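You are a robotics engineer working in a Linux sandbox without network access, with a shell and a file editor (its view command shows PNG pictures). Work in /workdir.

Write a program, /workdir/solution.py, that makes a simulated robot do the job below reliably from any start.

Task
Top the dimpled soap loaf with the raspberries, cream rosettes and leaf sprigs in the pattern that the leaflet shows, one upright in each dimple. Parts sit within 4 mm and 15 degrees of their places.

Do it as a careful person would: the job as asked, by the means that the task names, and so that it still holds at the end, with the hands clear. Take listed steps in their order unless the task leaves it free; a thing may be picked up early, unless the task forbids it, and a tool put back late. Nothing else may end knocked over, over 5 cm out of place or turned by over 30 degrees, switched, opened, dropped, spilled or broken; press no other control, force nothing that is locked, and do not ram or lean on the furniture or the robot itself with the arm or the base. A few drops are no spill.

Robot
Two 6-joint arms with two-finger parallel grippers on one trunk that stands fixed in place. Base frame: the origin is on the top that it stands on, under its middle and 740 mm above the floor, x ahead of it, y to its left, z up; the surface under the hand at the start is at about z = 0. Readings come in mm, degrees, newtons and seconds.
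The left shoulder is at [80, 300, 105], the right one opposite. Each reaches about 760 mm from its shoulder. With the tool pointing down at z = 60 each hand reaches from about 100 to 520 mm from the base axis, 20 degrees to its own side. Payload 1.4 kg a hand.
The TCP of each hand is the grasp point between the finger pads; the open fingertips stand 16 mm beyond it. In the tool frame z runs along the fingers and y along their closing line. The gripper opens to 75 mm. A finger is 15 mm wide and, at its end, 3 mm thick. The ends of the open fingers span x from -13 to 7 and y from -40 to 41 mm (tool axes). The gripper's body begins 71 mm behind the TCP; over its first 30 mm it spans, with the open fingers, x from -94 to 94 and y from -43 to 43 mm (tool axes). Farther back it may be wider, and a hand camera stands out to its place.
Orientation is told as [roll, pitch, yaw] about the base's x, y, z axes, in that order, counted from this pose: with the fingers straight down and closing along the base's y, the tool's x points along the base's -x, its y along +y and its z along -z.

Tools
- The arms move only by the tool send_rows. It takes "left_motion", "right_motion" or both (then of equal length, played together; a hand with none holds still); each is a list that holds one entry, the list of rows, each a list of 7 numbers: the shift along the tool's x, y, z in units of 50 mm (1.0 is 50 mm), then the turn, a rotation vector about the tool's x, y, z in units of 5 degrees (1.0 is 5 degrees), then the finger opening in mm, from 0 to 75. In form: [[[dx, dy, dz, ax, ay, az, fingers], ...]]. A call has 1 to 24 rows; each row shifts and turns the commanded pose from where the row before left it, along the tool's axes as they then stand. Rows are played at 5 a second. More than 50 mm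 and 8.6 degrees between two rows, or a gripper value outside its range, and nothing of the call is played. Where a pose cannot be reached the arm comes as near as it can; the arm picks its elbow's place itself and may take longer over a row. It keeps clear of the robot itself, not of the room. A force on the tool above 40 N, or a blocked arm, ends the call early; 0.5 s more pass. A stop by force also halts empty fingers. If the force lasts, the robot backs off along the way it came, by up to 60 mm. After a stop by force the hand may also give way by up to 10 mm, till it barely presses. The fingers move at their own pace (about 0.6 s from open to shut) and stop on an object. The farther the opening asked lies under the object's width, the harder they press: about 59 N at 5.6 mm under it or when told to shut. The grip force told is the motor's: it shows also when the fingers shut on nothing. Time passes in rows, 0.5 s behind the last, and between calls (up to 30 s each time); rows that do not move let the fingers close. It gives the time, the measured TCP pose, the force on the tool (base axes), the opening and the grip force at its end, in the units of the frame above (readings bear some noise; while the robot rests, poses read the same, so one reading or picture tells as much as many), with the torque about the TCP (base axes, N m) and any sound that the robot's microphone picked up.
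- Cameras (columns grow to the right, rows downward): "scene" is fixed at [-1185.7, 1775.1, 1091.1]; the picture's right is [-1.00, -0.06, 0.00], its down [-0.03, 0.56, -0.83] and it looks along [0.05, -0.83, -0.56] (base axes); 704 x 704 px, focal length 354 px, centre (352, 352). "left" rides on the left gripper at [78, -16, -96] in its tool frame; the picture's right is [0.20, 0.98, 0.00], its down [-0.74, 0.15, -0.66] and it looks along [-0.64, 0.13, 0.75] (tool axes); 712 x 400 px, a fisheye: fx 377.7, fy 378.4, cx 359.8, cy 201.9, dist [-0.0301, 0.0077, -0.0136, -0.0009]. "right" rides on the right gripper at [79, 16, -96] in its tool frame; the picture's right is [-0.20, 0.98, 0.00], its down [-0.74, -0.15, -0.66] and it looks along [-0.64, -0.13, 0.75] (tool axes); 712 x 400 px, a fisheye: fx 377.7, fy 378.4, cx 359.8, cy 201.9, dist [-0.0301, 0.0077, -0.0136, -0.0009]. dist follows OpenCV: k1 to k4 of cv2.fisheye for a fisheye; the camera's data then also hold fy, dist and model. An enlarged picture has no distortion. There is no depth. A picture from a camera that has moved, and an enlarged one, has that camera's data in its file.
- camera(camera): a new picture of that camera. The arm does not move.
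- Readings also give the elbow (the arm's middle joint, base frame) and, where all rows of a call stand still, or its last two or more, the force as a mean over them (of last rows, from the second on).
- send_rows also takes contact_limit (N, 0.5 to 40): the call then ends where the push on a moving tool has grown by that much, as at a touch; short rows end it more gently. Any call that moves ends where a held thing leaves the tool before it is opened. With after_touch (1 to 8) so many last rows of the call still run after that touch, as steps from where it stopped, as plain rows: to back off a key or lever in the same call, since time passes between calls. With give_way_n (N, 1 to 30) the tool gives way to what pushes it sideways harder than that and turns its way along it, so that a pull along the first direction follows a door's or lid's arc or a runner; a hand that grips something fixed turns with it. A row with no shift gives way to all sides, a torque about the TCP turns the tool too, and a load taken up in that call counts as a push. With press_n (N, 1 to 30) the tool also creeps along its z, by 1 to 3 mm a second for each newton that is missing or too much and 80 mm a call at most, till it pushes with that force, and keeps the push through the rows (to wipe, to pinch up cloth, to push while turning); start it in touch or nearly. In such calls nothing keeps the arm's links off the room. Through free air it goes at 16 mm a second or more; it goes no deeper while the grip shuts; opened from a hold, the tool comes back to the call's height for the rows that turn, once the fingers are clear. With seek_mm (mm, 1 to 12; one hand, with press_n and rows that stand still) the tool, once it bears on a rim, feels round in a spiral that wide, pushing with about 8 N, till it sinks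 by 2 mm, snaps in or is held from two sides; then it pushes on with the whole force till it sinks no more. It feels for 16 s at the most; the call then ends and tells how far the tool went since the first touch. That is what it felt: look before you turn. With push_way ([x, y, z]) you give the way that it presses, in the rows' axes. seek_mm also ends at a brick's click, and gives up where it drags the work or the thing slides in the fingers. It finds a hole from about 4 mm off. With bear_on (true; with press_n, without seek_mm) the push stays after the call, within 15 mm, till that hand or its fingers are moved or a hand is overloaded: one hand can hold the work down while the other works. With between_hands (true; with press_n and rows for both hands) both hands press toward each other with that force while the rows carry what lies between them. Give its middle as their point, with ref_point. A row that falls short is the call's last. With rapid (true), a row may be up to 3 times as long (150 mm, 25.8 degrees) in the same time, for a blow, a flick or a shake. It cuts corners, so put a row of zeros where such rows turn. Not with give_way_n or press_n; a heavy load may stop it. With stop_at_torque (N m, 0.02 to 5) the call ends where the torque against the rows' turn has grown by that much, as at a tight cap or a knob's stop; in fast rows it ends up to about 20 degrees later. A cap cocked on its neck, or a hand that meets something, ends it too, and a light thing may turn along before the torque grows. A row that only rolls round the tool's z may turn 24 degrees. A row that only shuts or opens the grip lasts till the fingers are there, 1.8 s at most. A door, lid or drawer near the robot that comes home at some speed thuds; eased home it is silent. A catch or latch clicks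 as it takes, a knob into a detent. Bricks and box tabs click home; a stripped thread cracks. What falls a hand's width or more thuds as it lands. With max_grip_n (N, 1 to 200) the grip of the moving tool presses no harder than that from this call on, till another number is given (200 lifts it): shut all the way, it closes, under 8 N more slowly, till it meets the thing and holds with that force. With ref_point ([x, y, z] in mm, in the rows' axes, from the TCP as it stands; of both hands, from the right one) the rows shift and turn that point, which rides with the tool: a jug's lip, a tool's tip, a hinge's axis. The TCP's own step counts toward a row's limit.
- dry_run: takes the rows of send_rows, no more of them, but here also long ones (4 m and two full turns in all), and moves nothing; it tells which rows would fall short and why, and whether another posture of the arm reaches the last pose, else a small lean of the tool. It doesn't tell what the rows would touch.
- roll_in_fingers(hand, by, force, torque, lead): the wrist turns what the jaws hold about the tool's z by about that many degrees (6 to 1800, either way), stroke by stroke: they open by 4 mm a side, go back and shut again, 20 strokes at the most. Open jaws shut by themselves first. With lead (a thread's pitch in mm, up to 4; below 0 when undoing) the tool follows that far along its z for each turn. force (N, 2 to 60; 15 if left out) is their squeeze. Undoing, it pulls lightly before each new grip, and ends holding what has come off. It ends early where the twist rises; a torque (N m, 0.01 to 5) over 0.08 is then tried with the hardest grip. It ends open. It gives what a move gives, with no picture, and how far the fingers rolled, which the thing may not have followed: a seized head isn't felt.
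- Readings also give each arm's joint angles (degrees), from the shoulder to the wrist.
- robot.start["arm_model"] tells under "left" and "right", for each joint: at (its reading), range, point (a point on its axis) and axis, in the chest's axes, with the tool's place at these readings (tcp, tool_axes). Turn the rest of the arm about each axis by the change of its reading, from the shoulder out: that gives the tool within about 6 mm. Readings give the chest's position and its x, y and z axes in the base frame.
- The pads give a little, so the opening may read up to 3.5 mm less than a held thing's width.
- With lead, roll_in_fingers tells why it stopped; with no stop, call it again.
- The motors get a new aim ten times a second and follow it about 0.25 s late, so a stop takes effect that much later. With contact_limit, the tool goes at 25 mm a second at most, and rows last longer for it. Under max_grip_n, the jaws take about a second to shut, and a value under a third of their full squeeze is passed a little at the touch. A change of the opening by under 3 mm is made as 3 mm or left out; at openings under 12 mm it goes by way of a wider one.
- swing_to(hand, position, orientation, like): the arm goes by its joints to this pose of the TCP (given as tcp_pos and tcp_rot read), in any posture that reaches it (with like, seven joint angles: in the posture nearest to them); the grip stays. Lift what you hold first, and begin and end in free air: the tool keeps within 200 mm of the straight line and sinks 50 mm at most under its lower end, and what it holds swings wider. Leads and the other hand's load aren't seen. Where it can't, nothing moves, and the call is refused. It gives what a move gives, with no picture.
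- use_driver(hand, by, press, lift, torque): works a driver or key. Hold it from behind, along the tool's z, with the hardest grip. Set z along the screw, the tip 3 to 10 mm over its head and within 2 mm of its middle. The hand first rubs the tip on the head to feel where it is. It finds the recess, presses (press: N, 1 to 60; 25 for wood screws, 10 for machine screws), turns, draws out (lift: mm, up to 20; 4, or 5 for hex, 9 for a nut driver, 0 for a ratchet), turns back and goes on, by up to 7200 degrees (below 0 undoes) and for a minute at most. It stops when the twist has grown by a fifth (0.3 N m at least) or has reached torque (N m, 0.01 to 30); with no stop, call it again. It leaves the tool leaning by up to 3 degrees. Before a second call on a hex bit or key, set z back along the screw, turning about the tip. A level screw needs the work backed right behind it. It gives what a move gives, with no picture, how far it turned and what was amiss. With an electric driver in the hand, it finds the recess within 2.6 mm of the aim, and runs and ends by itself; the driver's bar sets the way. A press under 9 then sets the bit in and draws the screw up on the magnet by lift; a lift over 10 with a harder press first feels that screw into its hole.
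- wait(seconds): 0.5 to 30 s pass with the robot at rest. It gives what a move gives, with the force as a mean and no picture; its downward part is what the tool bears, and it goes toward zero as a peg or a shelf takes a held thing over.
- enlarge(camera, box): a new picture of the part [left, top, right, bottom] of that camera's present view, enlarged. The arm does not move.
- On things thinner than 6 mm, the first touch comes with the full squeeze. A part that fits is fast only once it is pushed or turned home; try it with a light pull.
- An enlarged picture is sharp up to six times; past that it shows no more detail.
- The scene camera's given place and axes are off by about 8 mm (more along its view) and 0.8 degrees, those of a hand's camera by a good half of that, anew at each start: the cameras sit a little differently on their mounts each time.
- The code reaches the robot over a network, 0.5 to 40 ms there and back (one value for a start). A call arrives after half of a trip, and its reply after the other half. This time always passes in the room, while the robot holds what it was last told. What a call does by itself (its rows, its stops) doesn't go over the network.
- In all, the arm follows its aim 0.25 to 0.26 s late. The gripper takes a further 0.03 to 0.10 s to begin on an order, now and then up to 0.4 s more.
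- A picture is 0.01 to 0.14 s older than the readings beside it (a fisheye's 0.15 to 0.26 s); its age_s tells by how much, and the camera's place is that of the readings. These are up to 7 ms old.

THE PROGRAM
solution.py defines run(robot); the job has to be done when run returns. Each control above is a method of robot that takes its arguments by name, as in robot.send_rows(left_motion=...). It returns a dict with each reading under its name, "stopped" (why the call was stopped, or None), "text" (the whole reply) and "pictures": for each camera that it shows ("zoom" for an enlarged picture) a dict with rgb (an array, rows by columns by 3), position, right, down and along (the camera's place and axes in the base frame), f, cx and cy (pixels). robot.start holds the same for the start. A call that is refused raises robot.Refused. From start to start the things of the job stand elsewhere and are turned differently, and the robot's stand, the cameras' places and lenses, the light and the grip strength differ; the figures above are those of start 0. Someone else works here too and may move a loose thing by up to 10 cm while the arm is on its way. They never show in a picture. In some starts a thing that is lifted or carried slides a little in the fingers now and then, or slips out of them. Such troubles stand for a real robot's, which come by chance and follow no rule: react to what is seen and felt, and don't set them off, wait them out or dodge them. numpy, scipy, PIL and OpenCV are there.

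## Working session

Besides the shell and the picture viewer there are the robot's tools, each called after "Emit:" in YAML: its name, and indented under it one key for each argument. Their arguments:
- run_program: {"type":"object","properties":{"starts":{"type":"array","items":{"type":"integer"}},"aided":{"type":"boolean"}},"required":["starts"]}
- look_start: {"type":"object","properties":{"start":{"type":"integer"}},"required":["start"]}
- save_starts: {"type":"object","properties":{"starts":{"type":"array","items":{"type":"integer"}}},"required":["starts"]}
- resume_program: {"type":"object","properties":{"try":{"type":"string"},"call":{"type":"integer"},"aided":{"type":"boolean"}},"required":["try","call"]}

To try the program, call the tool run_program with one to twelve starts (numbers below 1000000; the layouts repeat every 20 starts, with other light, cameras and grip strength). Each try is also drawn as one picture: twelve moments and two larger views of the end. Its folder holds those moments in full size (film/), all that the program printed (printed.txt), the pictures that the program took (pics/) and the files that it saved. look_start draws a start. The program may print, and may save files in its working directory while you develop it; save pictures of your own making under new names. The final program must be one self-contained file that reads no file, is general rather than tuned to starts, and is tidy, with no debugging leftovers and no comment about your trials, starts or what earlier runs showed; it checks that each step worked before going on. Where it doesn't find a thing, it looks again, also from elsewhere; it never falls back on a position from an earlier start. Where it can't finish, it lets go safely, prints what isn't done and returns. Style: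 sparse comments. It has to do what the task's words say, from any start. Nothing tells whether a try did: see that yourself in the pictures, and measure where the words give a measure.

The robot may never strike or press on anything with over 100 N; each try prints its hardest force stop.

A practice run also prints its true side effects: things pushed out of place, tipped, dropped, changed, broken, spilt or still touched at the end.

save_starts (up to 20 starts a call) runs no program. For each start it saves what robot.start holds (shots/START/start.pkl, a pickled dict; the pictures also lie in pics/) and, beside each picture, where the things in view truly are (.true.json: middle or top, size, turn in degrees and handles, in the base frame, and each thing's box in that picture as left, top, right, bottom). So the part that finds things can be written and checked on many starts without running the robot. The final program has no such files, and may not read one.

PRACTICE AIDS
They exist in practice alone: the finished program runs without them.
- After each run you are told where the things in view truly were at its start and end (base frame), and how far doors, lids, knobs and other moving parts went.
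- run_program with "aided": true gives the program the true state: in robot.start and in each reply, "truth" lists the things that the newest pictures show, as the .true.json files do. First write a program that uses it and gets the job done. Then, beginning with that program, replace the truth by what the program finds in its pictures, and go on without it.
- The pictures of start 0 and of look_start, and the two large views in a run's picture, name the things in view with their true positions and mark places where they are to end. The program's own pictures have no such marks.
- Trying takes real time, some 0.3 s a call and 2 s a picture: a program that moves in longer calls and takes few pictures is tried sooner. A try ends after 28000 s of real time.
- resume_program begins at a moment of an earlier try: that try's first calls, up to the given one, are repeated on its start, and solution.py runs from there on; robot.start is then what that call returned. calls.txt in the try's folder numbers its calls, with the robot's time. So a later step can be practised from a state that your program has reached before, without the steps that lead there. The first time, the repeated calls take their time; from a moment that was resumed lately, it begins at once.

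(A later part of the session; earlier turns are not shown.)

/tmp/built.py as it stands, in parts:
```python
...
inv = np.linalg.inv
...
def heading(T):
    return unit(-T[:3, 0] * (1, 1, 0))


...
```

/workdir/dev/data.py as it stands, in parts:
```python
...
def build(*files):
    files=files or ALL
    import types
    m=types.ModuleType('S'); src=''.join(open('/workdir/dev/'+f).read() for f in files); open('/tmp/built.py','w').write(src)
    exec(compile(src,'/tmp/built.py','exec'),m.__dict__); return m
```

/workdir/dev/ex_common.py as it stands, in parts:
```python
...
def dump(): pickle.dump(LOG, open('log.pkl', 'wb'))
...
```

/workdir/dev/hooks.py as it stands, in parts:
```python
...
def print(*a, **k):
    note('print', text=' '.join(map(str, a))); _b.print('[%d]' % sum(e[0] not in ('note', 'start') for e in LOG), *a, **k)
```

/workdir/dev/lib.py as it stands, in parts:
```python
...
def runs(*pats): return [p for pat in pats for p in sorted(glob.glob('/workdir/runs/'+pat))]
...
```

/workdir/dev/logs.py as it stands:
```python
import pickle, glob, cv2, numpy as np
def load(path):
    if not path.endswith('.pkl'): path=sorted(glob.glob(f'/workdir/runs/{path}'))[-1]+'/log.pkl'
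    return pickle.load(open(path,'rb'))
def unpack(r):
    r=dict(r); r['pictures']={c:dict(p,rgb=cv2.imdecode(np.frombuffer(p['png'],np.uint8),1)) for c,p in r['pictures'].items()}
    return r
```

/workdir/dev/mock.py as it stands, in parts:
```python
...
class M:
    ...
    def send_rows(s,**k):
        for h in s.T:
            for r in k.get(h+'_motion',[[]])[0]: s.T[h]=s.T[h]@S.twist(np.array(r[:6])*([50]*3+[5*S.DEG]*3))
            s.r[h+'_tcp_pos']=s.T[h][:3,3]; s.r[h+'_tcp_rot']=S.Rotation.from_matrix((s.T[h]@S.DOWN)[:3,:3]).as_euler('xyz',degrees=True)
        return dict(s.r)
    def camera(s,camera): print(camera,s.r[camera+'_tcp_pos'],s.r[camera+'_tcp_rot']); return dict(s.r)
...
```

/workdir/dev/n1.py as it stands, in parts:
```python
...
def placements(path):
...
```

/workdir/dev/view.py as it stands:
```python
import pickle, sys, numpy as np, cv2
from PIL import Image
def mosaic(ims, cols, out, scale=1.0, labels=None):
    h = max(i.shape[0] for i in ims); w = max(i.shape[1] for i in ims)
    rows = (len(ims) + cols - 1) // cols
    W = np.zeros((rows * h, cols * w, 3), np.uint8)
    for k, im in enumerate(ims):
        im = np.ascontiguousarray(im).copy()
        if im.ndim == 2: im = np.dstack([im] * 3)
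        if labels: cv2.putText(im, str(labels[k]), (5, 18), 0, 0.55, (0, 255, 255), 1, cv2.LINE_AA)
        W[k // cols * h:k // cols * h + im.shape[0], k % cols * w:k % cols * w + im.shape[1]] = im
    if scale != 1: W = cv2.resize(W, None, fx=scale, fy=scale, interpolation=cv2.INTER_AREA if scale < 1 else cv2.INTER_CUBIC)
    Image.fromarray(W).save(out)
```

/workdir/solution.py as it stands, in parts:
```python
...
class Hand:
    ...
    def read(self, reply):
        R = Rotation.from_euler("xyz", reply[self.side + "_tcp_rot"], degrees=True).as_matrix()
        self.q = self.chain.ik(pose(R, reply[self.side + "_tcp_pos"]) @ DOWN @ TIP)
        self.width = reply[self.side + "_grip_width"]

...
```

View /workdir/pics/v.png

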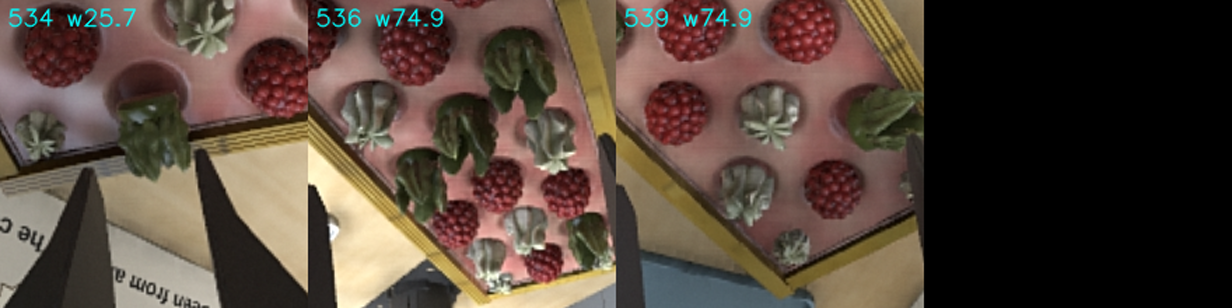

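```bash
cd /workdir/dev; cat > n7.py <<'EOF'
from n1 import *
import pickle
A=[]
for path in runs(*sys.argv[2:]):
    if not os.path.exists(path+'/log.pkl'): continue
    for c in placements(path):
        c['run']=path[-12:]; c.pop('pick'); A.append(c)
pickle.dump(A,open(sys.argv[1],'wb'))
EOF
python n7.py /tmp/pa.pkl '018*' '019*' & python n7.py /tmp/pb.pkl '021*' '023*'; wait; cat > n8.py <<'EOF'
from lib import *
import pickle
S=build()
A=pickle.load(open('/tmp/pa.pkl','rb'))+pickle.load(open('/tmp/pb.pkl','rb'))
A=[c for c in A if 'tilt' in c and not c.get('forced')]
for c in A:
    c['h']=S.inv(c['held'])[2,3]; c['h0']=S.inv(c['grip'])[2,3]; c['x']=S.inv(c['held'])[0,3]
    c['gt']=np.degrees(np.arccos(-c['held'][2,2])); c['ht']=np.degrees(np.arccos(-c['pose'][2,2]))
    c['dz']=(c['pose']-c['G'])[2,3]; c['d']=(c['pose']-c['G'])[:3,3]@S.heading(c['G'])*np.sign(c['lean']); c['y']=(c['pose']-c['G'])[:3,3]@c['G'][:3,1]
for k in range(3):
    B=[c for c in A if c['kind']==k]; print('RWL'[k],len(B),'slid',sum(abs(c['h']-c['h0'])>1.5 for c in B),'held high (>7.5)',sum(c['h']>7.5 for c in B))
    for c in B:
        if c['tilt']>3 or k==2 and c['h']>8: print('   ',c['run'],c['n'],'tilt',c['tilt'],'h %.1f (%.1f) x %.1f griptilt %.0f handtilt %.0f lean %.0f dz %.1f along %.1f side %.1f'%(c['h'],c['h0'],c['x'],c['gt'],c['ht'],c['lean']/S.DEG,c['dz'],c['d'],c['y']),c['off'])
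EOF
python n8.py
```

```text
Traceback (most recent call last):
  File "/workdir/dev/n7.py", line 7, in <module>
    c['run']=path[-12:]; c.pop('pick'); A.append(c)
                         ~~~~~^^^^^^^^
KeyError: 'pick'
Traceback (most recent call last):
  File "/workdir/dev/n7.py", line 7, in <module>
    c['run']=path[-12:]; c.pop('pick'); A.append(c)
                         ~~~~~^^^^^^^^
KeyError: 'pick'
Traceback (most recent call last):
  File "/workdir/dev/n8.py", line 4, in <module>
    A=pickle.load(open('/tmp/pa.pkl','rb'))+pickle.load(open('/tmp/pb.pkl','rb'))
                  ~~~~^^^^^^^^^^^^^^^^^^^^
FileNotFoundError: [Errno 2] No such file or directory: '/tmp/pa.pkl'
```

```bash
cd /workdir/dev; sed -i "s/c.pop('pick')/c.pop('pick',None)/" n7.py; python n7.py /tmp/pa.pkl '018*' '019*' & python n7.py /tmp/pb.pkl '021*' '023*'; wait; python n8.py
```

```text
R 400 slid 5 held high (>7.5) 2
    /018_start24 741 tilt 12 h 4.4 (4.4) x -0.6 griptilt 28 handtilt 18 lean 10 dz -0.0 along 3.1 side -0.2 [ 1.6 -0.5  8.0]
    /018_start24 850 tilt 12 h 3.4 (3.4) x 0.7 griptilt 20 handtilt 10 lean 10 dz 3.8 along 2.9 side 0.0 [ 0.7  0.5  8.0]
    /019_start65 170 tilt 18 h 5.0 (5.0) x -0.8 griptilt 1 handtilt 12 lean -10 dz 3.5 along -1.3 side 0.0 [ 2.5  1.6  8.0]
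    /019_start65 170 tilt 18 h 5.0 (5.0) x -0.8 griptilt 1 handtilt 12 lean -10 dz 3.5 along -1.3 side 0.0 [ 2.5  1.6  8.0]
    /021_start86 308 tilt 18 h 4.6 (4.6) x 0.5 griptilt 20 handtilt 10 lean -10 dz 0.4 along 3.3 side 0.1 [-0.4  2.2  8.0]
    023_start118 264 tilt 12 h 6.3 (3.5) x 0.7 griptilt 0 handtilt 10 lean -10 dz 0.5 along 1.5 side -0.1 [-1.8  0.1  8.0]
    023_start145 132 tilt 11 h 5.3 (5.3) x -0.4 griptilt 20 handtilt 10 lean 10 dz 0.1 along 2.2 side 0.7 [-0.8  0.9  8.0]
W 296 slid 2 held high (>7.5) 10
    /018_start48 560 tilt 18 h 6.1 (5.5) x 3.4 griptilt 20 handtilt 30 lean -10 dz 1.9 along 2.3 side -0.8 [ 1.9 -1.8  9.0]
    /019_start71 336 tilt 21 h 11.4 (4.4) x 5.1 griptilt 1 handtilt 9 lean -10 dz -0.9 along 3.4 side -0.1 [-1.9 -3.4  9.0]
    /019_start71 336 tilt 21 h 11.4 (4.4) x 5.1 griptilt 1 handtilt 9 lean -10 dz -0.9 along 3.4 side -0.1 [-1.9 -3.4  9.0]
    /021_start91 661 tilt 14 h 6.3 (6.3) x 0.4 griptilt 20 handtilt 30 lean 10 dz 2.6 along 2.5 side 1.4 [-1.5 -0.0  9.0]
    /021_start91 661 tilt 14 h 6.3 (6.3) x 0.4 griptilt 20 handtilt 30 lean 10 dz 2.6 along 2.5 side 1.4 [-1.5 -0.0  9.0]
L 157 slid 6 held high (>7.5) 16
    /018_start39 981 tilt 17 h 6.9 (6.9) x -1.6 griptilt 10 handtilt 21 lean -10 dz 3.4 along -0.8 side -0.6 [ 1.0 -1.0 11.0]
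    /018_start45 679 tilt 0 h 8.8 (8.8) x 2.6 griptilt 28 handtilt 18 lean 10 dz 0.2 along 2.1 side 0.4 [-0.0  0.5  9.0]
    /018_start52 515 tilt 12 h 4.2 (4.2) x 0.0 griptilt 0 handtilt 11 lean -10 dz 3.0 along -1.1 side -0.2 [  1.0   0.4  10.0]
    /019_start65 574 tilt 73 h 9.3 (9.3) x -1.1 griptilt 28 handtilt 19 lean 10 dz 1.4 along 4.3 side -1.1 [-6.2 -3.2  8.0]
    /021_start85 585 tilt 0 h 8.6 (8.6) x -1.6 griptilt 28 handtilt 18 lean 10 dz 0.9 along 1.9 side 0.7 [-1.2 -0.2  9.0]
    /021_start87 613 tilt 0 h 9.2 (6.2) x 0.7 griptilt 20 handtilt 10 lean 10 dz -1.0 along 0.5 side -0.6 [ 0.7 -1.4  9.0]
    023_start118 434 tilt 0 h 8.0 (8.0) x -3.3 griptilt 11 handtilt 21 lean -10 dz -0.4 along 1.6 side -0.2 [-1.1 -1.1  9.0]
    023_start133 531 tilt 59 h 11.0 (5.0) x 0.4 griptilt 0 handtilt 10 lean -10 dz -0.5 along 2.7 side 0.3 [  5.0   7.3  10.0]
    023_start165 443 tilt 0 h 8.6 (8.6) x -0.8 griptilt 28 handtilt 17 lean 10 dz -0.2 along -0.1 side 0.9 [-1.0  0.5  9.0]
    023_start165 515 tilt 0 h 8.8 (8.8) x 0.3 griptilt 29 handtilt 19 lean 10 dz 1.6 along 2.4 side -0.3 [ 0.8 -0.2  9.0]
```

```bash
cd /workdir/dev; cat > r1.py <<'EOF'
from lib import *
import pprint
L=load('../runs/023_start133/log.pkl'); n=0; calls={}
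for t,kw,r in L:
    if t not in('note','start'):
        n+=1
        if 528<=n<=533: calls[n]=kw
src='''import numpy as np
CALLS=%r
def show(robot,tag):
    r=robot.camera(camera='right')
    print(tag,[(y['name'][:4],y['centre'],y['tilt']) for y in r.get('truth',[]) if y['name'][:4]=='leaf' and np.hypot(y['centre'][0]-332,y['centre'][1]+42)<20])
def run(robot):
    show(robot,'start')
    for n,kw in CALLS.items():
        rows=kw['right_motion'][0]
        for part in ([rows] if n!=533 else [rows[:1],rows[1:2],rows[2:3],rows[3:]]):
            r=robot.send_rows(**dict(kw,right_motion=[part]))
            show(robot,(n,r['right_tcp_pos'],r['right_grip_width']))
''' % calls
open('../solution.py','w').write(src)
print({n:len(k['right_motion'][0]) for n,k in calls.items()})
EOF
python r1.py; sed -n 526,530p ../runs/023_start133/calls.txt
```

```text
{528: 3, 529: 4, 530: 3, 531: 2, 532: 5, 533: 6}
526 853.3 s send_rows
527 853.3 s camera
528 854.6 s send_rows
529 855.9 s send_rows
530 857.1 s send_rows
```

Emit:
resume_program:
  try: "023_start133"
  call: 527
  aided: true

```text
start 133: the program ran to its end; ended at 863 s after 19 calls; force stops 0; side effects: none; picture: runs/024_start133/film.png
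truly, at the start (base frame, mm): dimpled soap loaf middle [227.0, 2.0, 44.0], turned 146.0 degrees; raspberry embed middle [226.0, 331.0, 14.0], turned -90.0 degrees; raspberry embed middle [226.0, 285.0, 14.0], turned -43.0 degrees; raspberry embed middle [226.0, 239.0, 14.0], turned 4.0 degrees; raspberry embed middle [272.0, 331.0, 14.0], turned 51.0 degrees; raspberry embed middle [272.0, 285.0, 14.0], turned 98.0 degrees; raspberry embed middle [272.0, 239.0, 14.0], turned 145.0 degrees; raspberry embed middle [318.0, 331.0, 14.0], turned -168.0 degrees; raspberry embed middle [318.0, 268.0, 14.0], turned -62.0 degrees; cream rosette middle [223.0, -249.0, 15.0], turned -90.0 degrees; cream rosette middle [223.0, -295.0, 15.0], turned -43.0 degrees; cream rosette middle [223.0, -341.0, 15.0], turned 4.0 degrees; cream rosette middle [269.0, -249.0, 15.0], turned 51.0 degrees; cream rosette middle [269.0, -295.0, 15.0], turned 98.0 degrees; cream rosette middle [269.0, -341.0, 15.0], turned 145.0 degrees; leaf sprig middle [315.0, -249.0, 17.0], turned -90.0 degrees
truly, at the end (base frame, mm): dimpled soap loaf middle [227.0, 2.0, 44.0], turned 146.0 degrees; raspberry embed middle [264.0, -54.0, 83.0], turned 173.0 degrees; raspberry embed middle [331.0, -67.0, 83.0], turned -105.0 degrees; raspberry embed middle [261.0, -21.0, 83.0], turned -34.0 degrees; raspberry embed middle [294.0, -10.0, 83.0], turned -69.0 degrees; raspberry embed middle [161.0, 15.0, 83.0], turned 26.0 degrees; raspberry embed middle [192.0, 26.0, 83.0], turned 96.0 degrees; raspberry embed middle [190.0, 60.0, 83.0], turned 77.0 degrees; raspberry embed middle [121.0, 73.0, 83.0], turned -140.0 degrees; cream rosette middle [258.0, 13.0, 84.0], turned -40.0 degrees; cream rosette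 middle [154.0, 82.0, 84.0], turned 34.0 degrees; cream rosette middle [156.0, 47.0, 84.0], turned 105.0 degrees; cream rosette middle [296.0, -44.0, 84.0], turned 93.0 degrees; cream rosette middle [194.0, -9.0, 84.0], turned 164.0 degrees; cream rosette middle [299.0, -80.0, 84.0], turned -142.0 degrees; leaf sprig middle [224.0, 35.0, 86.0], turned -47.0 degrees
start []
(528, [324.0, -35.0, 109.3], 18.7) []
(529, [324.7, -37.2, 104.6], 18.7) []
(530, [321.3, -38.7, 100.7], 18.7) []
(531, [322.2, -40.3, 101.4], 18.7) []
(532, [321.7, -40.5, 101.5], 25.7) []
(533, [321.3, -40.7, 103.7], 25.7) []
(533, [322.8, -40.3, 115.9], 25.7) []
(533, [321.8, -40.7, 125.4], 25.7) []
(533, [321.2, -39.9, 136.6], 25.7) []
```

```bash
cd /workdir/dev; cat > r2.py <<'EOF'
from view import *
import glob,os
F=sorted(glob.glob('../runs/%s/pics/*right.png'%sys.argv[1]),key=lambda f:int(os.path.basename(f).split('_')[0]))[-int(sys.argv[2]):]
mosaic([np.array(Image.open(f).convert('RGB'))[60:210,285:435] for f in F],5,'../pics/v.png',1.7,[os.path.basename(f)[:4] for f in F])
EOF
python r2.py 024_start133 10
```

```text
(no output)
```

View /workdir/pics/v.png

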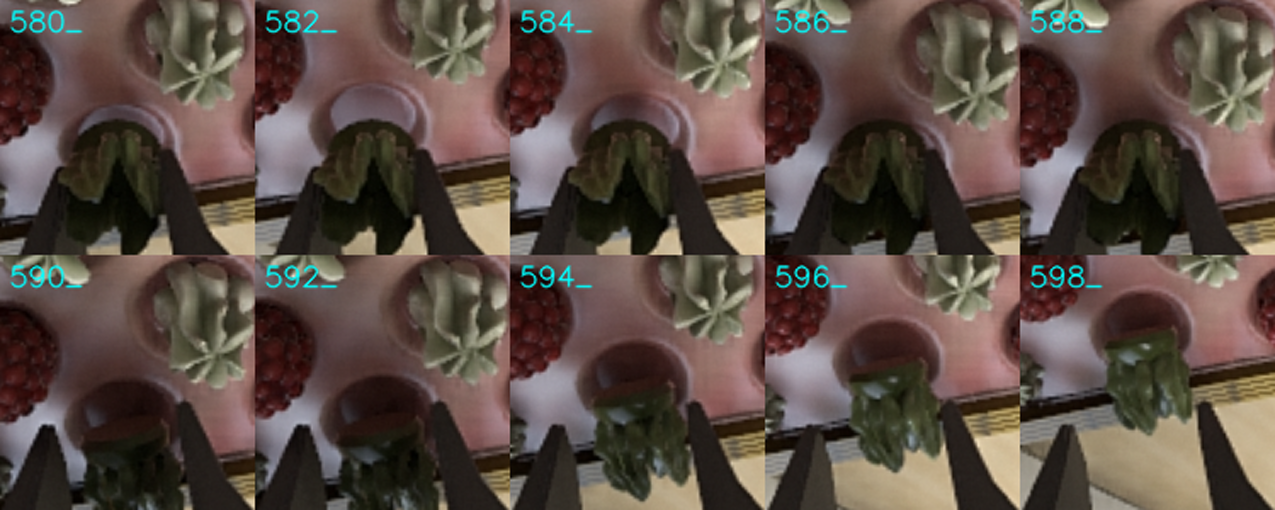

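```bash
cd /workdir/dev; python - <<'EOF'
s=open('../solution.py').read()
s=s.replace("r=robot.camera(camera='right')","r=robot.enlarge(camera='right',box=[310,100,410,200])").replace("(y['name'][:4],y['centre'],y['tilt'])","{k:v for k,v in y.items() if k not in('box','name')}").replace("[rows[:1],rows[1:2],rows[2:3],rows[3:]]","[]")
open('../solution.py','w').write(s)
EOF
```

```text
(no output)
```

Emit:
resume_program:
  try: "023_start133"
  call: 527
  aided: true

```text
start 133: the program ran to its end; ended at 860 s after 11 calls; force stops 0; side effects: none; picture: runs/025_start133/film.png
truly, at the start (base frame, mm): dimpled soap loaf middle [227.0, 2.0, 44.0], turned 146.0 degrees; raspberry embed middle [226.0, 331.0, 14.0], turned -90.0 degrees; raspberry embed middle [226.0, 285.0, 14.0], turned -43.0 degrees; raspberry embed middle [226.0, 239.0, 14.0], turned 4.0 degrees; raspberry embed middle [272.0, 331.0, 14.0], turned 51.0 degrees; raspberry embed middle [272.0, 285.0, 14.0], turned 98.0 degrees; raspberry embed middle [272.0, 239.0, 14.0], turned 145.0 degrees; raspberry embed middle [318.0, 331.0, 14.0], turned -168.0 degrees; raspberry embed middle [318.0, 268.0, 14.0], turned -62.0 degrees; cream rosette middle [223.0, -249.0, 15.0], turned -90.0 degrees; cream rosette middle [223.0, -295.0, 15.0], turned -43.0 degrees; cream rosette middle [223.0, -341.0, 15.0], turned 4.0 degrees; cream rosette middle [269.0, -249.0, 15.0], turned 51.0 degrees; cream rosette middle [269.0, -295.0, 15.0], turned 98.0 degrees; cream rosette middle [269.0, -341.0, 15.0], turned 145.0 degrees; leaf sprig middle [315.0, -249.0, 17.0], turned -90.0 degrees
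truly, at the end (base frame, mm): dimpled soap loaf middle [227.0, 2.0, 44.0], turned 146.0 degrees; raspberry embed middle [264.0, -54.0, 83.0], turned 173.0 degrees; raspberry embed middle [331.0, -67.0, 83.0], turned -105.0 degrees; raspberry embed middle [261.0, -21.0, 83.0], turned -34.0 degrees; raspberry embed middle [294.0, -10.0, 83.0], turned -69.0 degrees; raspberry embed middle [161.0, 15.0, 83.0], turned 26.0 degrees; raspberry embed middle [192.0, 26.0, 83.0], turned 96.0 degrees; raspberry embed middle [190.0, 60.0, 83.0], turned 77.0 degrees; cream rosette middle [258.0, 13.0, 84.0], turned -40.0 degrees; cream rosette middle [154.0, 82.0, 84.0], turned 34.0 degrees; cream rosette middle [156.0, 47.0, 84.0], turned 105.0 degrees; cream rosette middle [296.0, -44.0, 84.0], turned 93.0 degrees; cream rosette middle [194.0, -9.0, 84.0], turned 164.0 degrees; cream rosette middle [299.0, -80.0, 84.0], turned -142.0 degrees; leaf sprig middle [224.0, 35.0, 86.0], turned -47.0 degrees; leaf sprig middle [226.0, 2.0, 86.0], turned 83.0 degrees
start []
(528, [324.6, -34.9, 108.1], 18.7) []
(529, [325.6, -37.5, 102.6], 18.7) []
(530, [322.2, -39.3, 100.8], 18.7) []
(531, [321.8, -40.3, 101.3], 18.7) []
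(532, [321.8, -40.3, 101.2], 25.7) []
```

```bash
cd /workdir/dev; cat > r3.py <<'EOF'
"""variants of the lowering: r3.py dx dz [opening steps]"""
from lib import *
import sys
L=load('../runs/023_start133/log.pkl'); n=0; calls={}
for t,kw,r in L:
    if t not in('note','start'):
        n+=1
        if 528<=n<=533: calls[n]=kw
dx,dz=float(sys.argv[1]),float(sys.argv[2])
c,s=np.cos(np.radians(10)),np.sin(np.radians(10))
rows=calls[530]['right_motion'][0]
for row in rows[:2]: row[0]+=(dx*c-dz*s)/100; row[2]+=(-dx*s-dz*c)/100
open('../solution.py','w').write('''CALLS=%r
def run(robot):
    for n,kw in CALLS.items():
        r=robot.send_rows(**kw)
        print(n,r['right_tcp_pos'],r['right_ft_force'],r['right_grip_width'])
        if n>=531: robot.camera(camera='right')
''' % calls)
EOF
python r3.py -1.8 0; ls ../runs/025_start133/pics | tail -4
```

```text
589_zoom.json
589_zoom.png
591_zoom.json
591_zoom.png
```

Emit:
resume_program:
  try: "023_start133"
  call: 527
  aided: true

```text
start 133: the program crashed; ended at 853 s after 0 calls; force stops 0; side effects: top sprig is still touched; picture: runs/026_start133/film.png
truly, at the start (base frame, mm): dimpled soap loaf middle [227.0, 2.0, 44.0], turned 146.0 degrees; raspberry embed middle [226.0, 331.0, 14.0], turned -90.0 degrees; raspberry embed middle [226.0, 285.0, 14.0], turned -43.0 degrees; raspberry embed middle [226.0, 239.0, 14.0], turned 4.0 degrees; raspberry embed middle [272.0, 331.0, 14.0], turned 51.0 degrees; raspberry embed middle [272.0, 285.0, 14.0], turned 98.0 degrees; raspberry embed middle [272.0, 239.0, 14.0], turned 145.0 degrees; raspberry embed middle [318.0, 331.0, 14.0], turned -168.0 degrees; raspberry embed middle [318.0, 268.0, 14.0], turned -62.0 degrees;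 cream rosette middle [223.0, -249.0, 15.0], turned -90.0 degrees; cream rosette middle [223.0, -295.0, 15.0], turned -43.0 degrees; cream rosette middle [223.0, -341.0, 15.0], turned 4.0 degrees; cream rosette middle [269.0, -249.0, 15.0], turned 51.0 degrees; cream rosette middle [269.0, -295.0, 15.0], turned 98.0 degrees; cream rosette middle [269.0, -341.0, 15.0], turned 145.0 degrees; leaf sprig middle [315.0, -249.0, 17.0], turned -90.0 degrees
truly, at the end (base frame, mm): dimpled soap loaf middle [227.0, 2.0, 44.0], turned 146.0 degrees; raspberry embed middle [264.0, -54.0, 83.0], turned 173.0 degrees; raspberry embed middle [331.0, -67.0, 83.0], turned -105.0 degrees; raspberry embed middle [261.0, -21.0, 83.0], turned -34.0 degrees; raspberry embed middle [294.0, -10.0, 83.0], turned -69.0 degrees; raspberry embed middle [161.0, 15.0, 83.0], turned 26.0 degrees; raspberry embed middle [192.0, 26.0, 83.0], turned 96.0 degrees; raspberry embed middle [190.0, 60.0, 83.0], turned 77.0 degrees; cream rosette middle [258.0, 13.0, 84.0], turned -40.0 degrees; cream rosette middle [154.0, 82.0, 84.0], turned 34.0 degrees; cream rosette middle [156.0, 47.0, 84.0], turned 105.0 degrees; cream rosette middle [296.0, -44.0, 84.0], turned 93.0 degrees; cream rosette middle [194.0, -9.0, 84.0], turned 164.0 degrees; cream rosette middle [299.0, -80.0, 84.0], turned -142.0 degrees; leaf sprig middle [224.0, 35.0, 86.0], turned -47.0 degrees; leaf sprig middle [226.0, 2.0, 86.0], turned 83.0 degrees
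ion': [[[0.0, 0.0, 0.0, 1.3241961753351656e-16, -2.515795464033313e-17, 9.854352890576648e-16, 25.7], [0.0, 0.0, 0.0, 1.3241961753351656e-16, -2.515795464033313e-17, 9.854352890576648e-16, 25.7], [0.0, 0.0, 0.0, 1.3241961753351656e-16, -2.515795464033313e-17, 9.854352890576648e-16, 25.7], [0.0, 0.0, 0.0, 1.3241961753351656e-16, -2.515795464033313e-17, 9.854352890576648e-16, 25.7], [0.0, 0.0, 0.0, 1.3241961753351656e-16, -2.515795464033313e-17, 9.854352890576648e-16, 25.7]]], 'max_grip_n': 4}, 533: {'right_motion': [[[-0.016946456605922436, 0.0056062061644945515, -0.08053344481847886, -0.008132931351855817, 0.00940613807030565, -0.0016132829452511449, 25.7], [-0.032649779785756436, 0.010954693065938272, -0.15583668304266524, -0.015732041621729233, 0.018201019453534965, -0.0031052407012331336, 25.7], [-0.038554247977049275, 0.013278037521730538, -0.18545075936323768, -0.018711282175584123, 0.021658333219455785, -0.0036667608158265645, 25.7], [-0.02242202986688028, 0.007960471798968456, -0.10883496018040546, -0.010975040215959679, 0.012708926343332497, -0.0021372922149336415, 25.7], [-0.010912112914708132, 0.00394680429106188, -0.053287935273099836, -0.005371931747838591, 0.006222041885105048, -0.001042511330016898, 25.7], [-0.003312640346267699, 0.001208968584539889, -0.016224209798864138, -0.0016353246808658867, 0.0018943017145045568, -0.0003168882363372555, 25.7]]]}}
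                                                                                                                                                                                                                                                                                                                                                                                                                                                                                                                                                                                                                                                                                                                                                                                                                                                                                                                                                                                                                                                                                                               ^^
NameError: name 'np' is not defined
```

```bash
cd /workdir/dev; python r3.py 0 -2.5
```

```text
(no output)
```

Emit:
resume_program:
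  try: "023_start133"
  call: 527
  aided: true

```text
start 133: the program crashed; ended at 853 s after 0 calls; force stops 0; side effects: top sprig is still touched; picture: runs/027_start133/film.png
truly, at the start (base frame, mm): dimpled soap loaf middle [227.0, 2.0, 44.0], turned 146.0 degrees; raspberry embed middle [226.0, 331.0, 14.0], turned -90.0 degrees; raspberry embed middle [226.0, 285.0, 14.0], turned -43.0 degrees; raspberry embed middle [226.0, 239.0, 14.0], turned 4.0 degrees; raspberry embed middle [272.0, 331.0, 14.0], turned 51.0 degrees; raspberry embed middle [272.0, 285.0, 14.0], turned 98.0 degrees; raspberry embed middle [272.0, 239.0, 14.0], turned 145.0 degrees; raspberry embed middle [318.0, 331.0, 14.0], turned -168.0 degrees; raspberry embed middle [318.0, 268.0, 14.0], turned -62.0 degrees; cream rosette middle [223.0, -249.0, 15.0], turned -90.0 degrees; cream rosette middle [223.0, -295.0, 15.0], turned -43.0 degrees; cream rosette middle [223.0, -341.0, 15.0], turned 4.0 degrees; cream rosette middle [269.0, -249.0, 15.0], turned 51.0 degrees; cream rosette middle [269.0, -295.0, 15.0], turned 98.0 degrees; cream rosette middle [269.0, -341.0, 15.0], turned 145.0 degrees; leaf sprig middle [315.0, -249.0, 17.0], turned -90.0 degrees
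truly, at the end (base frame, mm): dimpled soap loaf middle [227.0, 2.0, 44.0], turned 146.0 degrees; raspberry embed middle [264.0, -54.0, 83.0], turned 173.0 degrees; raspberry embed middle [331.0, -67.0, 83.0], turned -105.0 degrees; raspberry embed middle [261.0, -21.0, 83.0], turned -34.0 degrees; raspberry embed middle [294.0, -10.0, 83.0], turned -69.0 degrees; raspberry embed middle [161.0, 15.0, 83.0], turned 26.0 degrees; raspberry embed middle [192.0, 26.0, 83.0], turned 96.0 degrees; raspberry embed middle [190.0, 60.0, 83.0], turned 77.0 degrees; cream rosette middle [258.0, 13.0, 84.0], turned -40.0 degrees; cream rosette middle [154.0, 82.0, 84.0], turned 34.0 degrees; cream rosette middle [156.0, 47.0, 84.0], turned 105.0 degrees; cream rosette middle [296.0, -44.0, 84.0], turned 93.0 degrees; cream rosette middle [194.0, -9.0, 84.0], turned 164.0 degrees; cream rosette middle [299.0, -80.0, 84.0], turned -142.0 degrees; leaf sprig middle [224.0, 35.0, 86.0], turned -47.0 degrees; leaf sprig middle [226.0, 2.0, 86.0], turned 83.0 degrees
ion': [[[0.0, 0.0, 0.0, 1.3241961753351656e-16, -2.515795464033313e-17, 9.854352890576648e-16, 25.7], [0.0, 0.0, 0.0, 1.3241961753351656e-16, -2.515795464033313e-17, 9.854352890576648e-16, 25.7], [0.0, 0.0, 0.0, 1.3241961753351656e-16, -2.515795464033313e-17, 9.854352890576648e-16, 25.7], [0.0, 0.0, 0.0, 1.3241961753351656e-16, -2.515795464033313e-17, 9.854352890576648e-16, 25.7], [0.0, 0.0, 0.0, 1.3241961753351656e-16, -2.515795464033313e-17, 9.854352890576648e-16, 25.7]]], 'max_grip_n': 4}, 533: {'right_motion': [[[-0.016946456605922436, 0.0056062061644945515, -0.08053344481847886, -0.008132931351855817, 0.00940613807030565, -0.0016132829452511449, 25.7], [-0.032649779785756436, 0.010954693065938272, -0.15583668304266524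, -0.015732041621729233, 0.018201019453534965, -0.0031052407012331336, 25.7], [-0.038554247977049275, 0.013278037521730538, -0.18545075936323768, -0.018711282175584123, 0.021658333219455785, -0.0036667608158265645, 25.7], [-0.02242202986688028, 0.007960471798968456, -0.10883496018040546, -0.010975040215959679, 0.012708926343332497, -0.0021372922149336415, 25.7], [-0.010912112914708132, 0.00394680429106188, -0.053287935273099836, -0.005371931747838591, 0.006222041885105048, -0.001042511330016898, 25.7], [-0.003312640346267699, 0.001208968584539889, -0.016224209798864138, -0.0016353246808658867, 0.0018943017145045568, -0.0003168882363372555, 25.7]]]}}
                                                                                                                                                                                                                                                                                                                                                                                                                                                                                                                                                                                                                                                                                                                                                                                                                                                                                                                                                                                                                                                                                                               ^^
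NameError: name 'np' is not defined
```

```bash
cd /workdir/dev; python r3.py 0 1.8
```

```text
(no output)
```

Emit:
resume_program:
  try: "023_start133"
  call: 527
  aided: true

```text
start 133: the program crashed; ended at 853 s after 0 calls; force stops 0; side effects: top sprig is still touched; picture: runs/028_start133/film.png
truly, at the start (base frame, mm): dimpled soap loaf middle [227.0, 2.0, 44.0], turned 146.0 degrees; raspberry embed middle [226.0, 331.0, 14.0], turned -90.0 degrees; raspberry embed middle [226.0, 285.0, 14.0], turned -43.0 degrees; raspberry embed middle [226.0, 239.0, 14.0], turned 4.0 degrees; raspberry embed middle [272.0, 331.0, 14.0], turned 51.0 degrees; raspberry embed middle [272.0, 285.0, 14.0], turned 98.0 degrees; raspberry embed middle [272.0, 239.0, 14.0], turned 145.0 degrees; raspberry embed middle [318.0, 331.0, 14.0], turned -168.0 degrees; raspberry embed middle [318.0, 268.0, 14.0], turned -62.0 degrees; cream rosette middle [223.0, -249.0, 15.0], turned -90.0 degrees; cream rosette middle [223.0, -295.0, 15.0], turned -43.0 degrees; cream rosette middle [223.0, -341.0, 15.0], turned 4.0 degrees; cream rosette middle [269.0, -249.0, 15.0], turned 51.0 degrees; cream rosette middle [269.0, -295.0, 15.0], turned 98.0 degrees; cream rosette middle [269.0, -341.0, 15.0], turned 145.0 degrees; leaf sprig middle [315.0, -249.0, 17.0], turned -90.0 degrees
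truly, at the end (base frame, mm): dimpled soap loaf middle [227.0, 2.0, 44.0], turned 146.0 degrees; raspberry embed middle [264.0, -54.0, 83.0], turned 173.0 degrees; raspberry embed middle [331.0, -67.0, 83.0], turned -105.0 degrees; raspberry embed middle [261.0, -21.0, 83.0], turned -34.0 degrees; raspberry embed middle [294.0, -10.0, 83.0], turned -69.0 degrees; raspberry embed middle [161.0, 15.0, 83.0], turned 26.0 degrees; raspberry embed middle [192.0, 26.0, 83.0], turned 96.0 degrees; raspberry embed middle [190.0, 60.0, 83.0], turned 77.0 degrees; cream rosette middle [258.0, 13.0, 84.0], turned -40.0 degrees; cream rosette middle [154.0, 82.0, 84.0], turned 34.0 degrees; cream rosette middle [156.0, 47.0, 84.0], turned 105.0 degrees; cream rosette middle [296.0, -44.0, 84.0], turned 93.0 degrees; cream rosette middle [194.0, -9.0, 84.0], turned 164.0 degrees; cream rosette middle [299.0, -80.0, 84.0], turned -142.0 degrees; leaf sprig middle [224.0, 35.0, 86.0], turned -47.0 degrees; leaf sprig middle [226.0, 2.0, 86.0], turned 83.0 degrees
ion': [[[0.0, 0.0, 0.0, 1.3241961753351656e-16, -2.515795464033313e-17, 9.854352890576648e-16, 25.7], [0.0, 0.0, 0.0, 1.3241961753351656e-16, -2.515795464033313e-17, 9.854352890576648e-16, 25.7], [0.0, 0.0, 0.0, 1.3241961753351656e-16, -2.515795464033313e-17, 9.854352890576648e-16, 25.7], [0.0, 0.0, 0.0, 1.3241961753351656e-16, -2.515795464033313e-17, 9.854352890576648e-16, 25.7], [0.0, 0.0, 0.0, 1.3241961753351656e-16, -2.515795464033313e-17, 9.854352890576648e-16, 25.7]]], 'max_grip_n': 4}, 533: {'right_motion': [[[-0.016946456605922436, 0.0056062061644945515, -0.08053344481847886, -0.008132931351855817, 0.00940613807030565, -0.0016132829452511449, 25.7], [-0.032649779785756436, 0.010954693065938272, -0.15583668304266524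, -0.015732041621729233, 0.018201019453534965, -0.0031052407012331336, 25.7], [-0.038554247977049275, 0.013278037521730538, -0.18545075936323768, -0.018711282175584123, 0.021658333219455785, -0.0036667608158265645, 25.7], [-0.02242202986688028, 0.007960471798968456, -0.10883496018040546, -0.010975040215959679, 0.012708926343332497, -0.0021372922149336415, 25.7], [-0.010912112914708132, 0.00394680429106188, -0.053287935273099836, -0.005371931747838591, 0.006222041885105048, -0.001042511330016898, 25.7], [-0.003312640346267699, 0.001208968584539889, -0.016224209798864138, -0.0016353246808658867, 0.0018943017145045568, -0.0003168882363372555, 25.7]]]}}
                                                                                                                                                                                                                                                                                                                                                                                                                                                                                                                                                                                                                                                                                                                                                                                                                                                                                                                                                                                                                                                                                                               ^^
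NameError: name 'np' is not defined
```

```bash
cd /workdir/dev; cat > r2.py <<'EOF'
from view import *
import glob,os
ims=[];labs=[]
for run in sys.argv[2:]:
    F=sorted(glob.glob('../runs/%s*/pics/*right.png'%run),key=lambda f:int(os.path.basename(f).split('_')[0]))[-int(sys.argv[1]):]
    ims+=[np.array(Image.open(f).convert('RGB'))[60:210,285:435] for f in F]; labs+=[run]*len(F)
mosaic(ims,6,'../pics/v.png',1.4,labs)
EOF
python r2.py 3 026 027 028
```

```text
(no output)
```

View /workdir/pics/v.png

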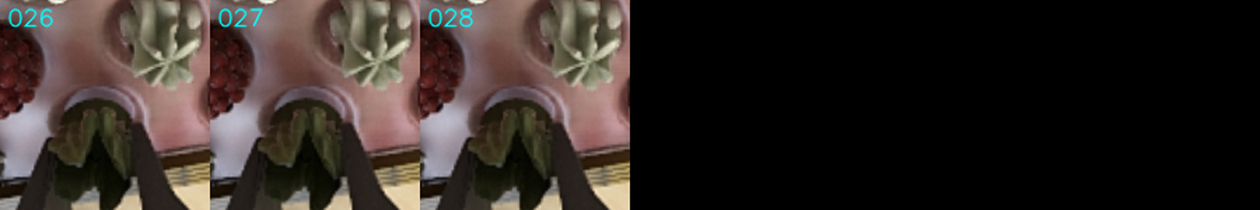

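```bash
cd /workdir/dev; sed -i "s/write('''CALLS/write('''import numpy as np\nCALLS/" r3.py; python r3.py -1.8 0; python -c "exec(open('../solution.py').read()); print('ok')"
```

```text
ok
```

Emit:
resume_program:
  try: "023_start133"
  call: 527
  aided: true

```text
start 133: the program ran to its end; ended at 861 s after 9 calls; force stops 0; side effects: none; picture: runs/029_start133/film.png
truly, at the start (base frame, mm): dimpled soap loaf middle [227.0, 2.0, 44.0], turned 146.0 degrees; raspberry embed middle [226.0, 331.0, 14.0], turned -90.0 degrees; raspberry embed middle [226.0, 285.0, 14.0], turned -43.0 degrees; raspberry embed middle [226.0, 239.0, 14.0], turned 4.0 degrees; raspberry embed middle [272.0, 331.0, 14.0], turned 51.0 degrees; raspberry embed middle [272.0, 285.0, 14.0], turned 98.0 degrees; raspberry embed middle [272.0, 239.0, 14.0], turned 145.0 degrees; raspberry embed middle [318.0, 331.0, 14.0], turned -168.0 degrees; raspberry embed middle [318.0, 268.0, 14.0], turned -62.0 degrees; cream rosette middle [223.0, -249.0, 15.0], turned -90.0 degrees; cream rosette middle [223.0, -295.0, 15.0], turned -43.0 degrees; cream rosette middle [223.0, -341.0, 15.0], turned 4.0 degrees; cream rosette middle [269.0, -249.0, 15.0], turned 51.0 degrees; cream rosette middle [269.0, -295.0, 15.0], turned 98.0 degrees; cream rosette middle [269.0, -341.0, 15.0], turned 145.0 degrees; leaf sprig middle [315.0, -249.0, 17.0], turned -90.0 degrees
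truly, at the end (base frame, mm): dimpled soap loaf middle [227.0, 2.0, 44.0], turned 146.0 degrees; raspberry embed middle [264.0, -54.0, 83.0], turned 173.0 degrees; raspberry embed middle [331.0, -67.0, 83.0], turned -105.0 degrees; raspberry embed middle [261.0, -21.0, 83.0], turned -34.0 degrees; raspberry embed middle [294.0, -10.0, 83.0], turned -69.0 degrees; raspberry embed middle [161.0, 15.0, 83.0], turned 26.0 degrees; raspberry embed middle [192.0, 26.0, 83.0], turned 96.0 degrees; raspberry embed middle [190.0, 60.0, 83.0], turned 77.0 degrees; raspberry embed middle [121.0, 73.0, 83.0], turned -140.0 degrees; cream rosette middle [258.0, 12.0, 84.0], turned -40.0 degrees; cream rosette middle [154.0, 82.0, 84.0], turned 34.0 degrees; cream rosette middle [156.0, 47.0, 84.0], turned 105.0 degrees; cream rosette middle [296.0, -44.0, 84.0], turned 93.0 degrees; cream rosette middle [194.0, -9.0, 84.0], turned 164.0 degrees; cream rosette middle [299.0, -80.0, 84.0], turned -142.0 degrees; leaf sprig middle [224.0, 35.0, 86.0], turned -47.0 degrees
528 [323.5, -35.1, 109.2] [-0.8, -0.9, -0.2] 18.7
529 [325.1, -37.5, 102.9] [0.1, 0.0, -0.1] 18.7
530 [323.5, -37.4, 101.0] [2.0, 1.2, 1.5] 18.7
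531 [322.7, -38.3, 100.9] [0.2, 0.4, -0.1] 18.7
532 [323.2, -38.8, 100.9] [0.6, -0.1, -0.6] 25.7
533 [323.6, -38.0, 134.1] [-1.1, -0.4, -0.4] 25.7
```

```bash
cd /workdir/dev; python r3.py 0 -2.5
```

```text
(no output)
```

Emit:
resume_program:
  try: "023_start133"
  call: 527
  aided: true

```text
start 133: the program ran to its end; ended at 861 s after 9 calls; force stops 0; side effects: none; picture: runs/030_start133/film.png
truly, at the start (base frame, mm): dimpled soap loaf middle [227.0, 2.0, 44.0], turned 146.0 degrees; raspberry embed middle [226.0, 331.0, 14.0], turned -90.0 degrees; raspberry embed middle [226.0, 285.0, 14.0], turned -43.0 degrees; raspberry embed middle [226.0, 239.0, 14.0], turned 4.0 degrees; raspberry embed middle [272.0, 331.0, 14.0], turned 51.0 degrees; raspberry embed middle [272.0, 285.0, 14.0], turned 98.0 degrees; raspberry embed middle [272.0, 239.0, 14.0], turned 145.0 degrees; raspberry embed middle [318.0, 331.0, 14.0], turned -168.0 degrees; raspberry embed middle [318.0, 268.0, 14.0], turned -62.0 degrees; cream rosette middle [223.0, -249.0, 15.0], turned -90.0 degrees; cream rosette middle [223.0, -295.0, 15.0], turned -43.0 degrees; cream rosette middle [223.0, -341.0, 15.0], turned 4.0 degrees; cream rosette middle [269.0, -249.0, 15.0], turned 51.0 degrees; cream rosette middle [269.0, -295.0, 15.0], turned 98.0 degrees; cream rosette middle [269.0, -341.0, 15.0], turned 145.0 degrees; leaf sprig middle [315.0, -249.0, 17.0], turned -90.0 degrees
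truly, at the end (base frame, mm): dimpled soap loaf middle [227.0, 2.0, 44.0], turned 146.0 degrees; raspberry embed middle [264.0, -54.0, 83.0], turned 173.0 degrees; raspberry embed middle [331.0, -67.0, 83.0], turned -105.0 degrees; raspberry embed middle [261.0, -21.0, 83.0], turned -34.0 degrees; raspberry embed middle [294.0, -10.0, 83.0], turned -69.0 degrees; raspberry embed middle [161.0, 15.0, 83.0], turned 26.0 degrees; raspberry embed middle [192.0, 26.0, 83.0], turned 96.0 degrees; raspberry embed middle [190.0, 60.0, 83.0], turned 77.0 degrees; raspberry embed middle [121.0, 73.0, 83.0], turned -140.0 degrees; cream rosette middle [258.0, 12.0, 84.0], turned -40.0 degrees; cream rosette middle [154.0, 82.0, 84.0], turned 34.0 degrees; cream rosette middle [156.0, 47.0, 84.0], turned 105.0 degrees; cream rosette middle [296.0, -44.0, 84.0], turned 93.0 degrees; cream rosette middle [194.0, -9.0, 84.0], turned 164.0 degrees; cream rosette middle [299.0, -80.0, 84.0], turned -142.0 degrees; leaf sprig middle [224.0, 35.0, 86.0], turned -47.0 degrees
528 [323.5, -35.1, 109.2] [-0.8, -0.9, -0.2] 18.7
529 [325.1, -37.5, 102.9] [0.1, 0.0, -0.1] 18.7
530 [324.0, -37.1, 99.3] [0.9, 1.3, 0.4] 18.7
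531 [324.1, -37.4, 99.4] [1.5, 2.3, 1.7] 18.7
532 [324.3, -37.6, 99.3] [0.1, 1.5, 0.2] 25.7
533 [321.7, -39.9, 131.1] [-0.4, -1.6, -1.3] 25.7
```

```bash
cd /workdir/dev; python r3.py 0 1.8
```

```text
(no output)
```

Emit:
resume_program:
  try: "023_start133"
  call: 527
  aided: true

```text
start 133: the program ran to its end; ended at 861 s after 9 calls; force stops 0; side effects: none; picture: runs/031_start133/film.png
truly, at the start (base frame, mm): dimpled soap loaf middle [227.0, 2.0, 44.0], turned 146.0 degrees; raspberry embed middle [226.0, 331.0, 14.0], turned -90.0 degrees; raspberry embed middle [226.0, 285.0, 14.0], turned -43.0 degrees; raspberry embed middle [226.0, 239.0, 14.0], turned 4.0 degrees; raspberry embed middle [272.0, 331.0, 14.0], turned 51.0 degrees; raspberry embed middle [272.0, 285.0, 14.0], turned 98.0 degrees; raspberry embed middle [272.0, 239.0, 14.0], turned 145.0 degrees; raspberry embed middle [318.0, 331.0, 14.0], turned -168.0 degrees; raspberry embed middle [318.0, 268.0, 14.0], turned -62.0 degrees; cream rosette middle [223.0, -249.0, 15.0], turned -90.0 degrees; cream rosette middle [223.0, -295.0, 15.0], turned -43.0 degrees; cream rosette middle [223.0, -341.0, 15.0], turned 4.0 degrees; cream rosette middle [269.0, -249.0, 15.0], turned 51.0 degrees; cream rosette middle [269.0, -295.0, 15.0], turned 98.0 degrees; cream rosette middle [269.0, -341.0, 15.0], turned 145.0 degrees; leaf sprig middle [315.0, -249.0, 17.0], turned -90.0 degrees
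truly, at the end (base frame, mm): dimpled soap loaf middle [227.0, 2.0, 44.0], turned 146.0 degrees; raspberry embed middle [264.0, -54.0, 83.0], turned 173.0 degrees; raspberry embed middle [331.0, -67.0, 83.0], turned -105.0 degrees; raspberry embed middle [261.0, -21.0, 83.0], turned -34.0 degrees; raspberry embed middle [294.0, -10.0, 83.0], turned -69.0 degrees; raspberry embed middle [161.0, 15.0, 83.0], turned 26.0 degrees; raspberry embed middle [192.0, 26.0, 83.0], turned 96.0 degrees; raspberry embed middle [190.0, 60.0, 83.0], turned 77.0 degrees; raspberry embed middle [121.0, 73.0, 83.0], turned -140.0 degrees; cream rosette middle [258.0, 13.0, 84.0], turned -40.0 degrees; cream rosette middle [154.0, 82.0, 84.0], turned 34.0 degrees; cream rosette middle [156.0, 47.0, 84.0], turned 105.0 degrees; cream rosette middle [296.0, -44.0, 84.0], turned 93.0 degrees; cream rosette middle [194.0, -9.0, 84.0], turned 164.0 degrees; cream rosette middle [299.0, -80.0, 84.0], turned -142.0 degrees; leaf sprig middle [224.0, 35.0, 86.0], turned -47.0 degrees
528 [323.6, -34.9, 108.2] [-1.3, -1.2, -0.5] 18.7
529 [325.5, -36.5, 102.6] [0.7, 1.4, -0.3] 18.7
530 [322.7, -38.7, 102.5] [1.5, 1.8, 0.7] 18.7
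531 [322.2, -39.9, 102.5] [0.3, 0.9, 0.8] 18.7
532 [321.8, -40.1, 102.4] [1.2, 0.4, -0.3] 25.7
533 [322.3, -39.6, 135.8] [0.0, 0.3, -0.3] 25.7
```

```bash
cd /workdir/dev; python r2.py 3 029 030 031
```

```text
(no output)
```

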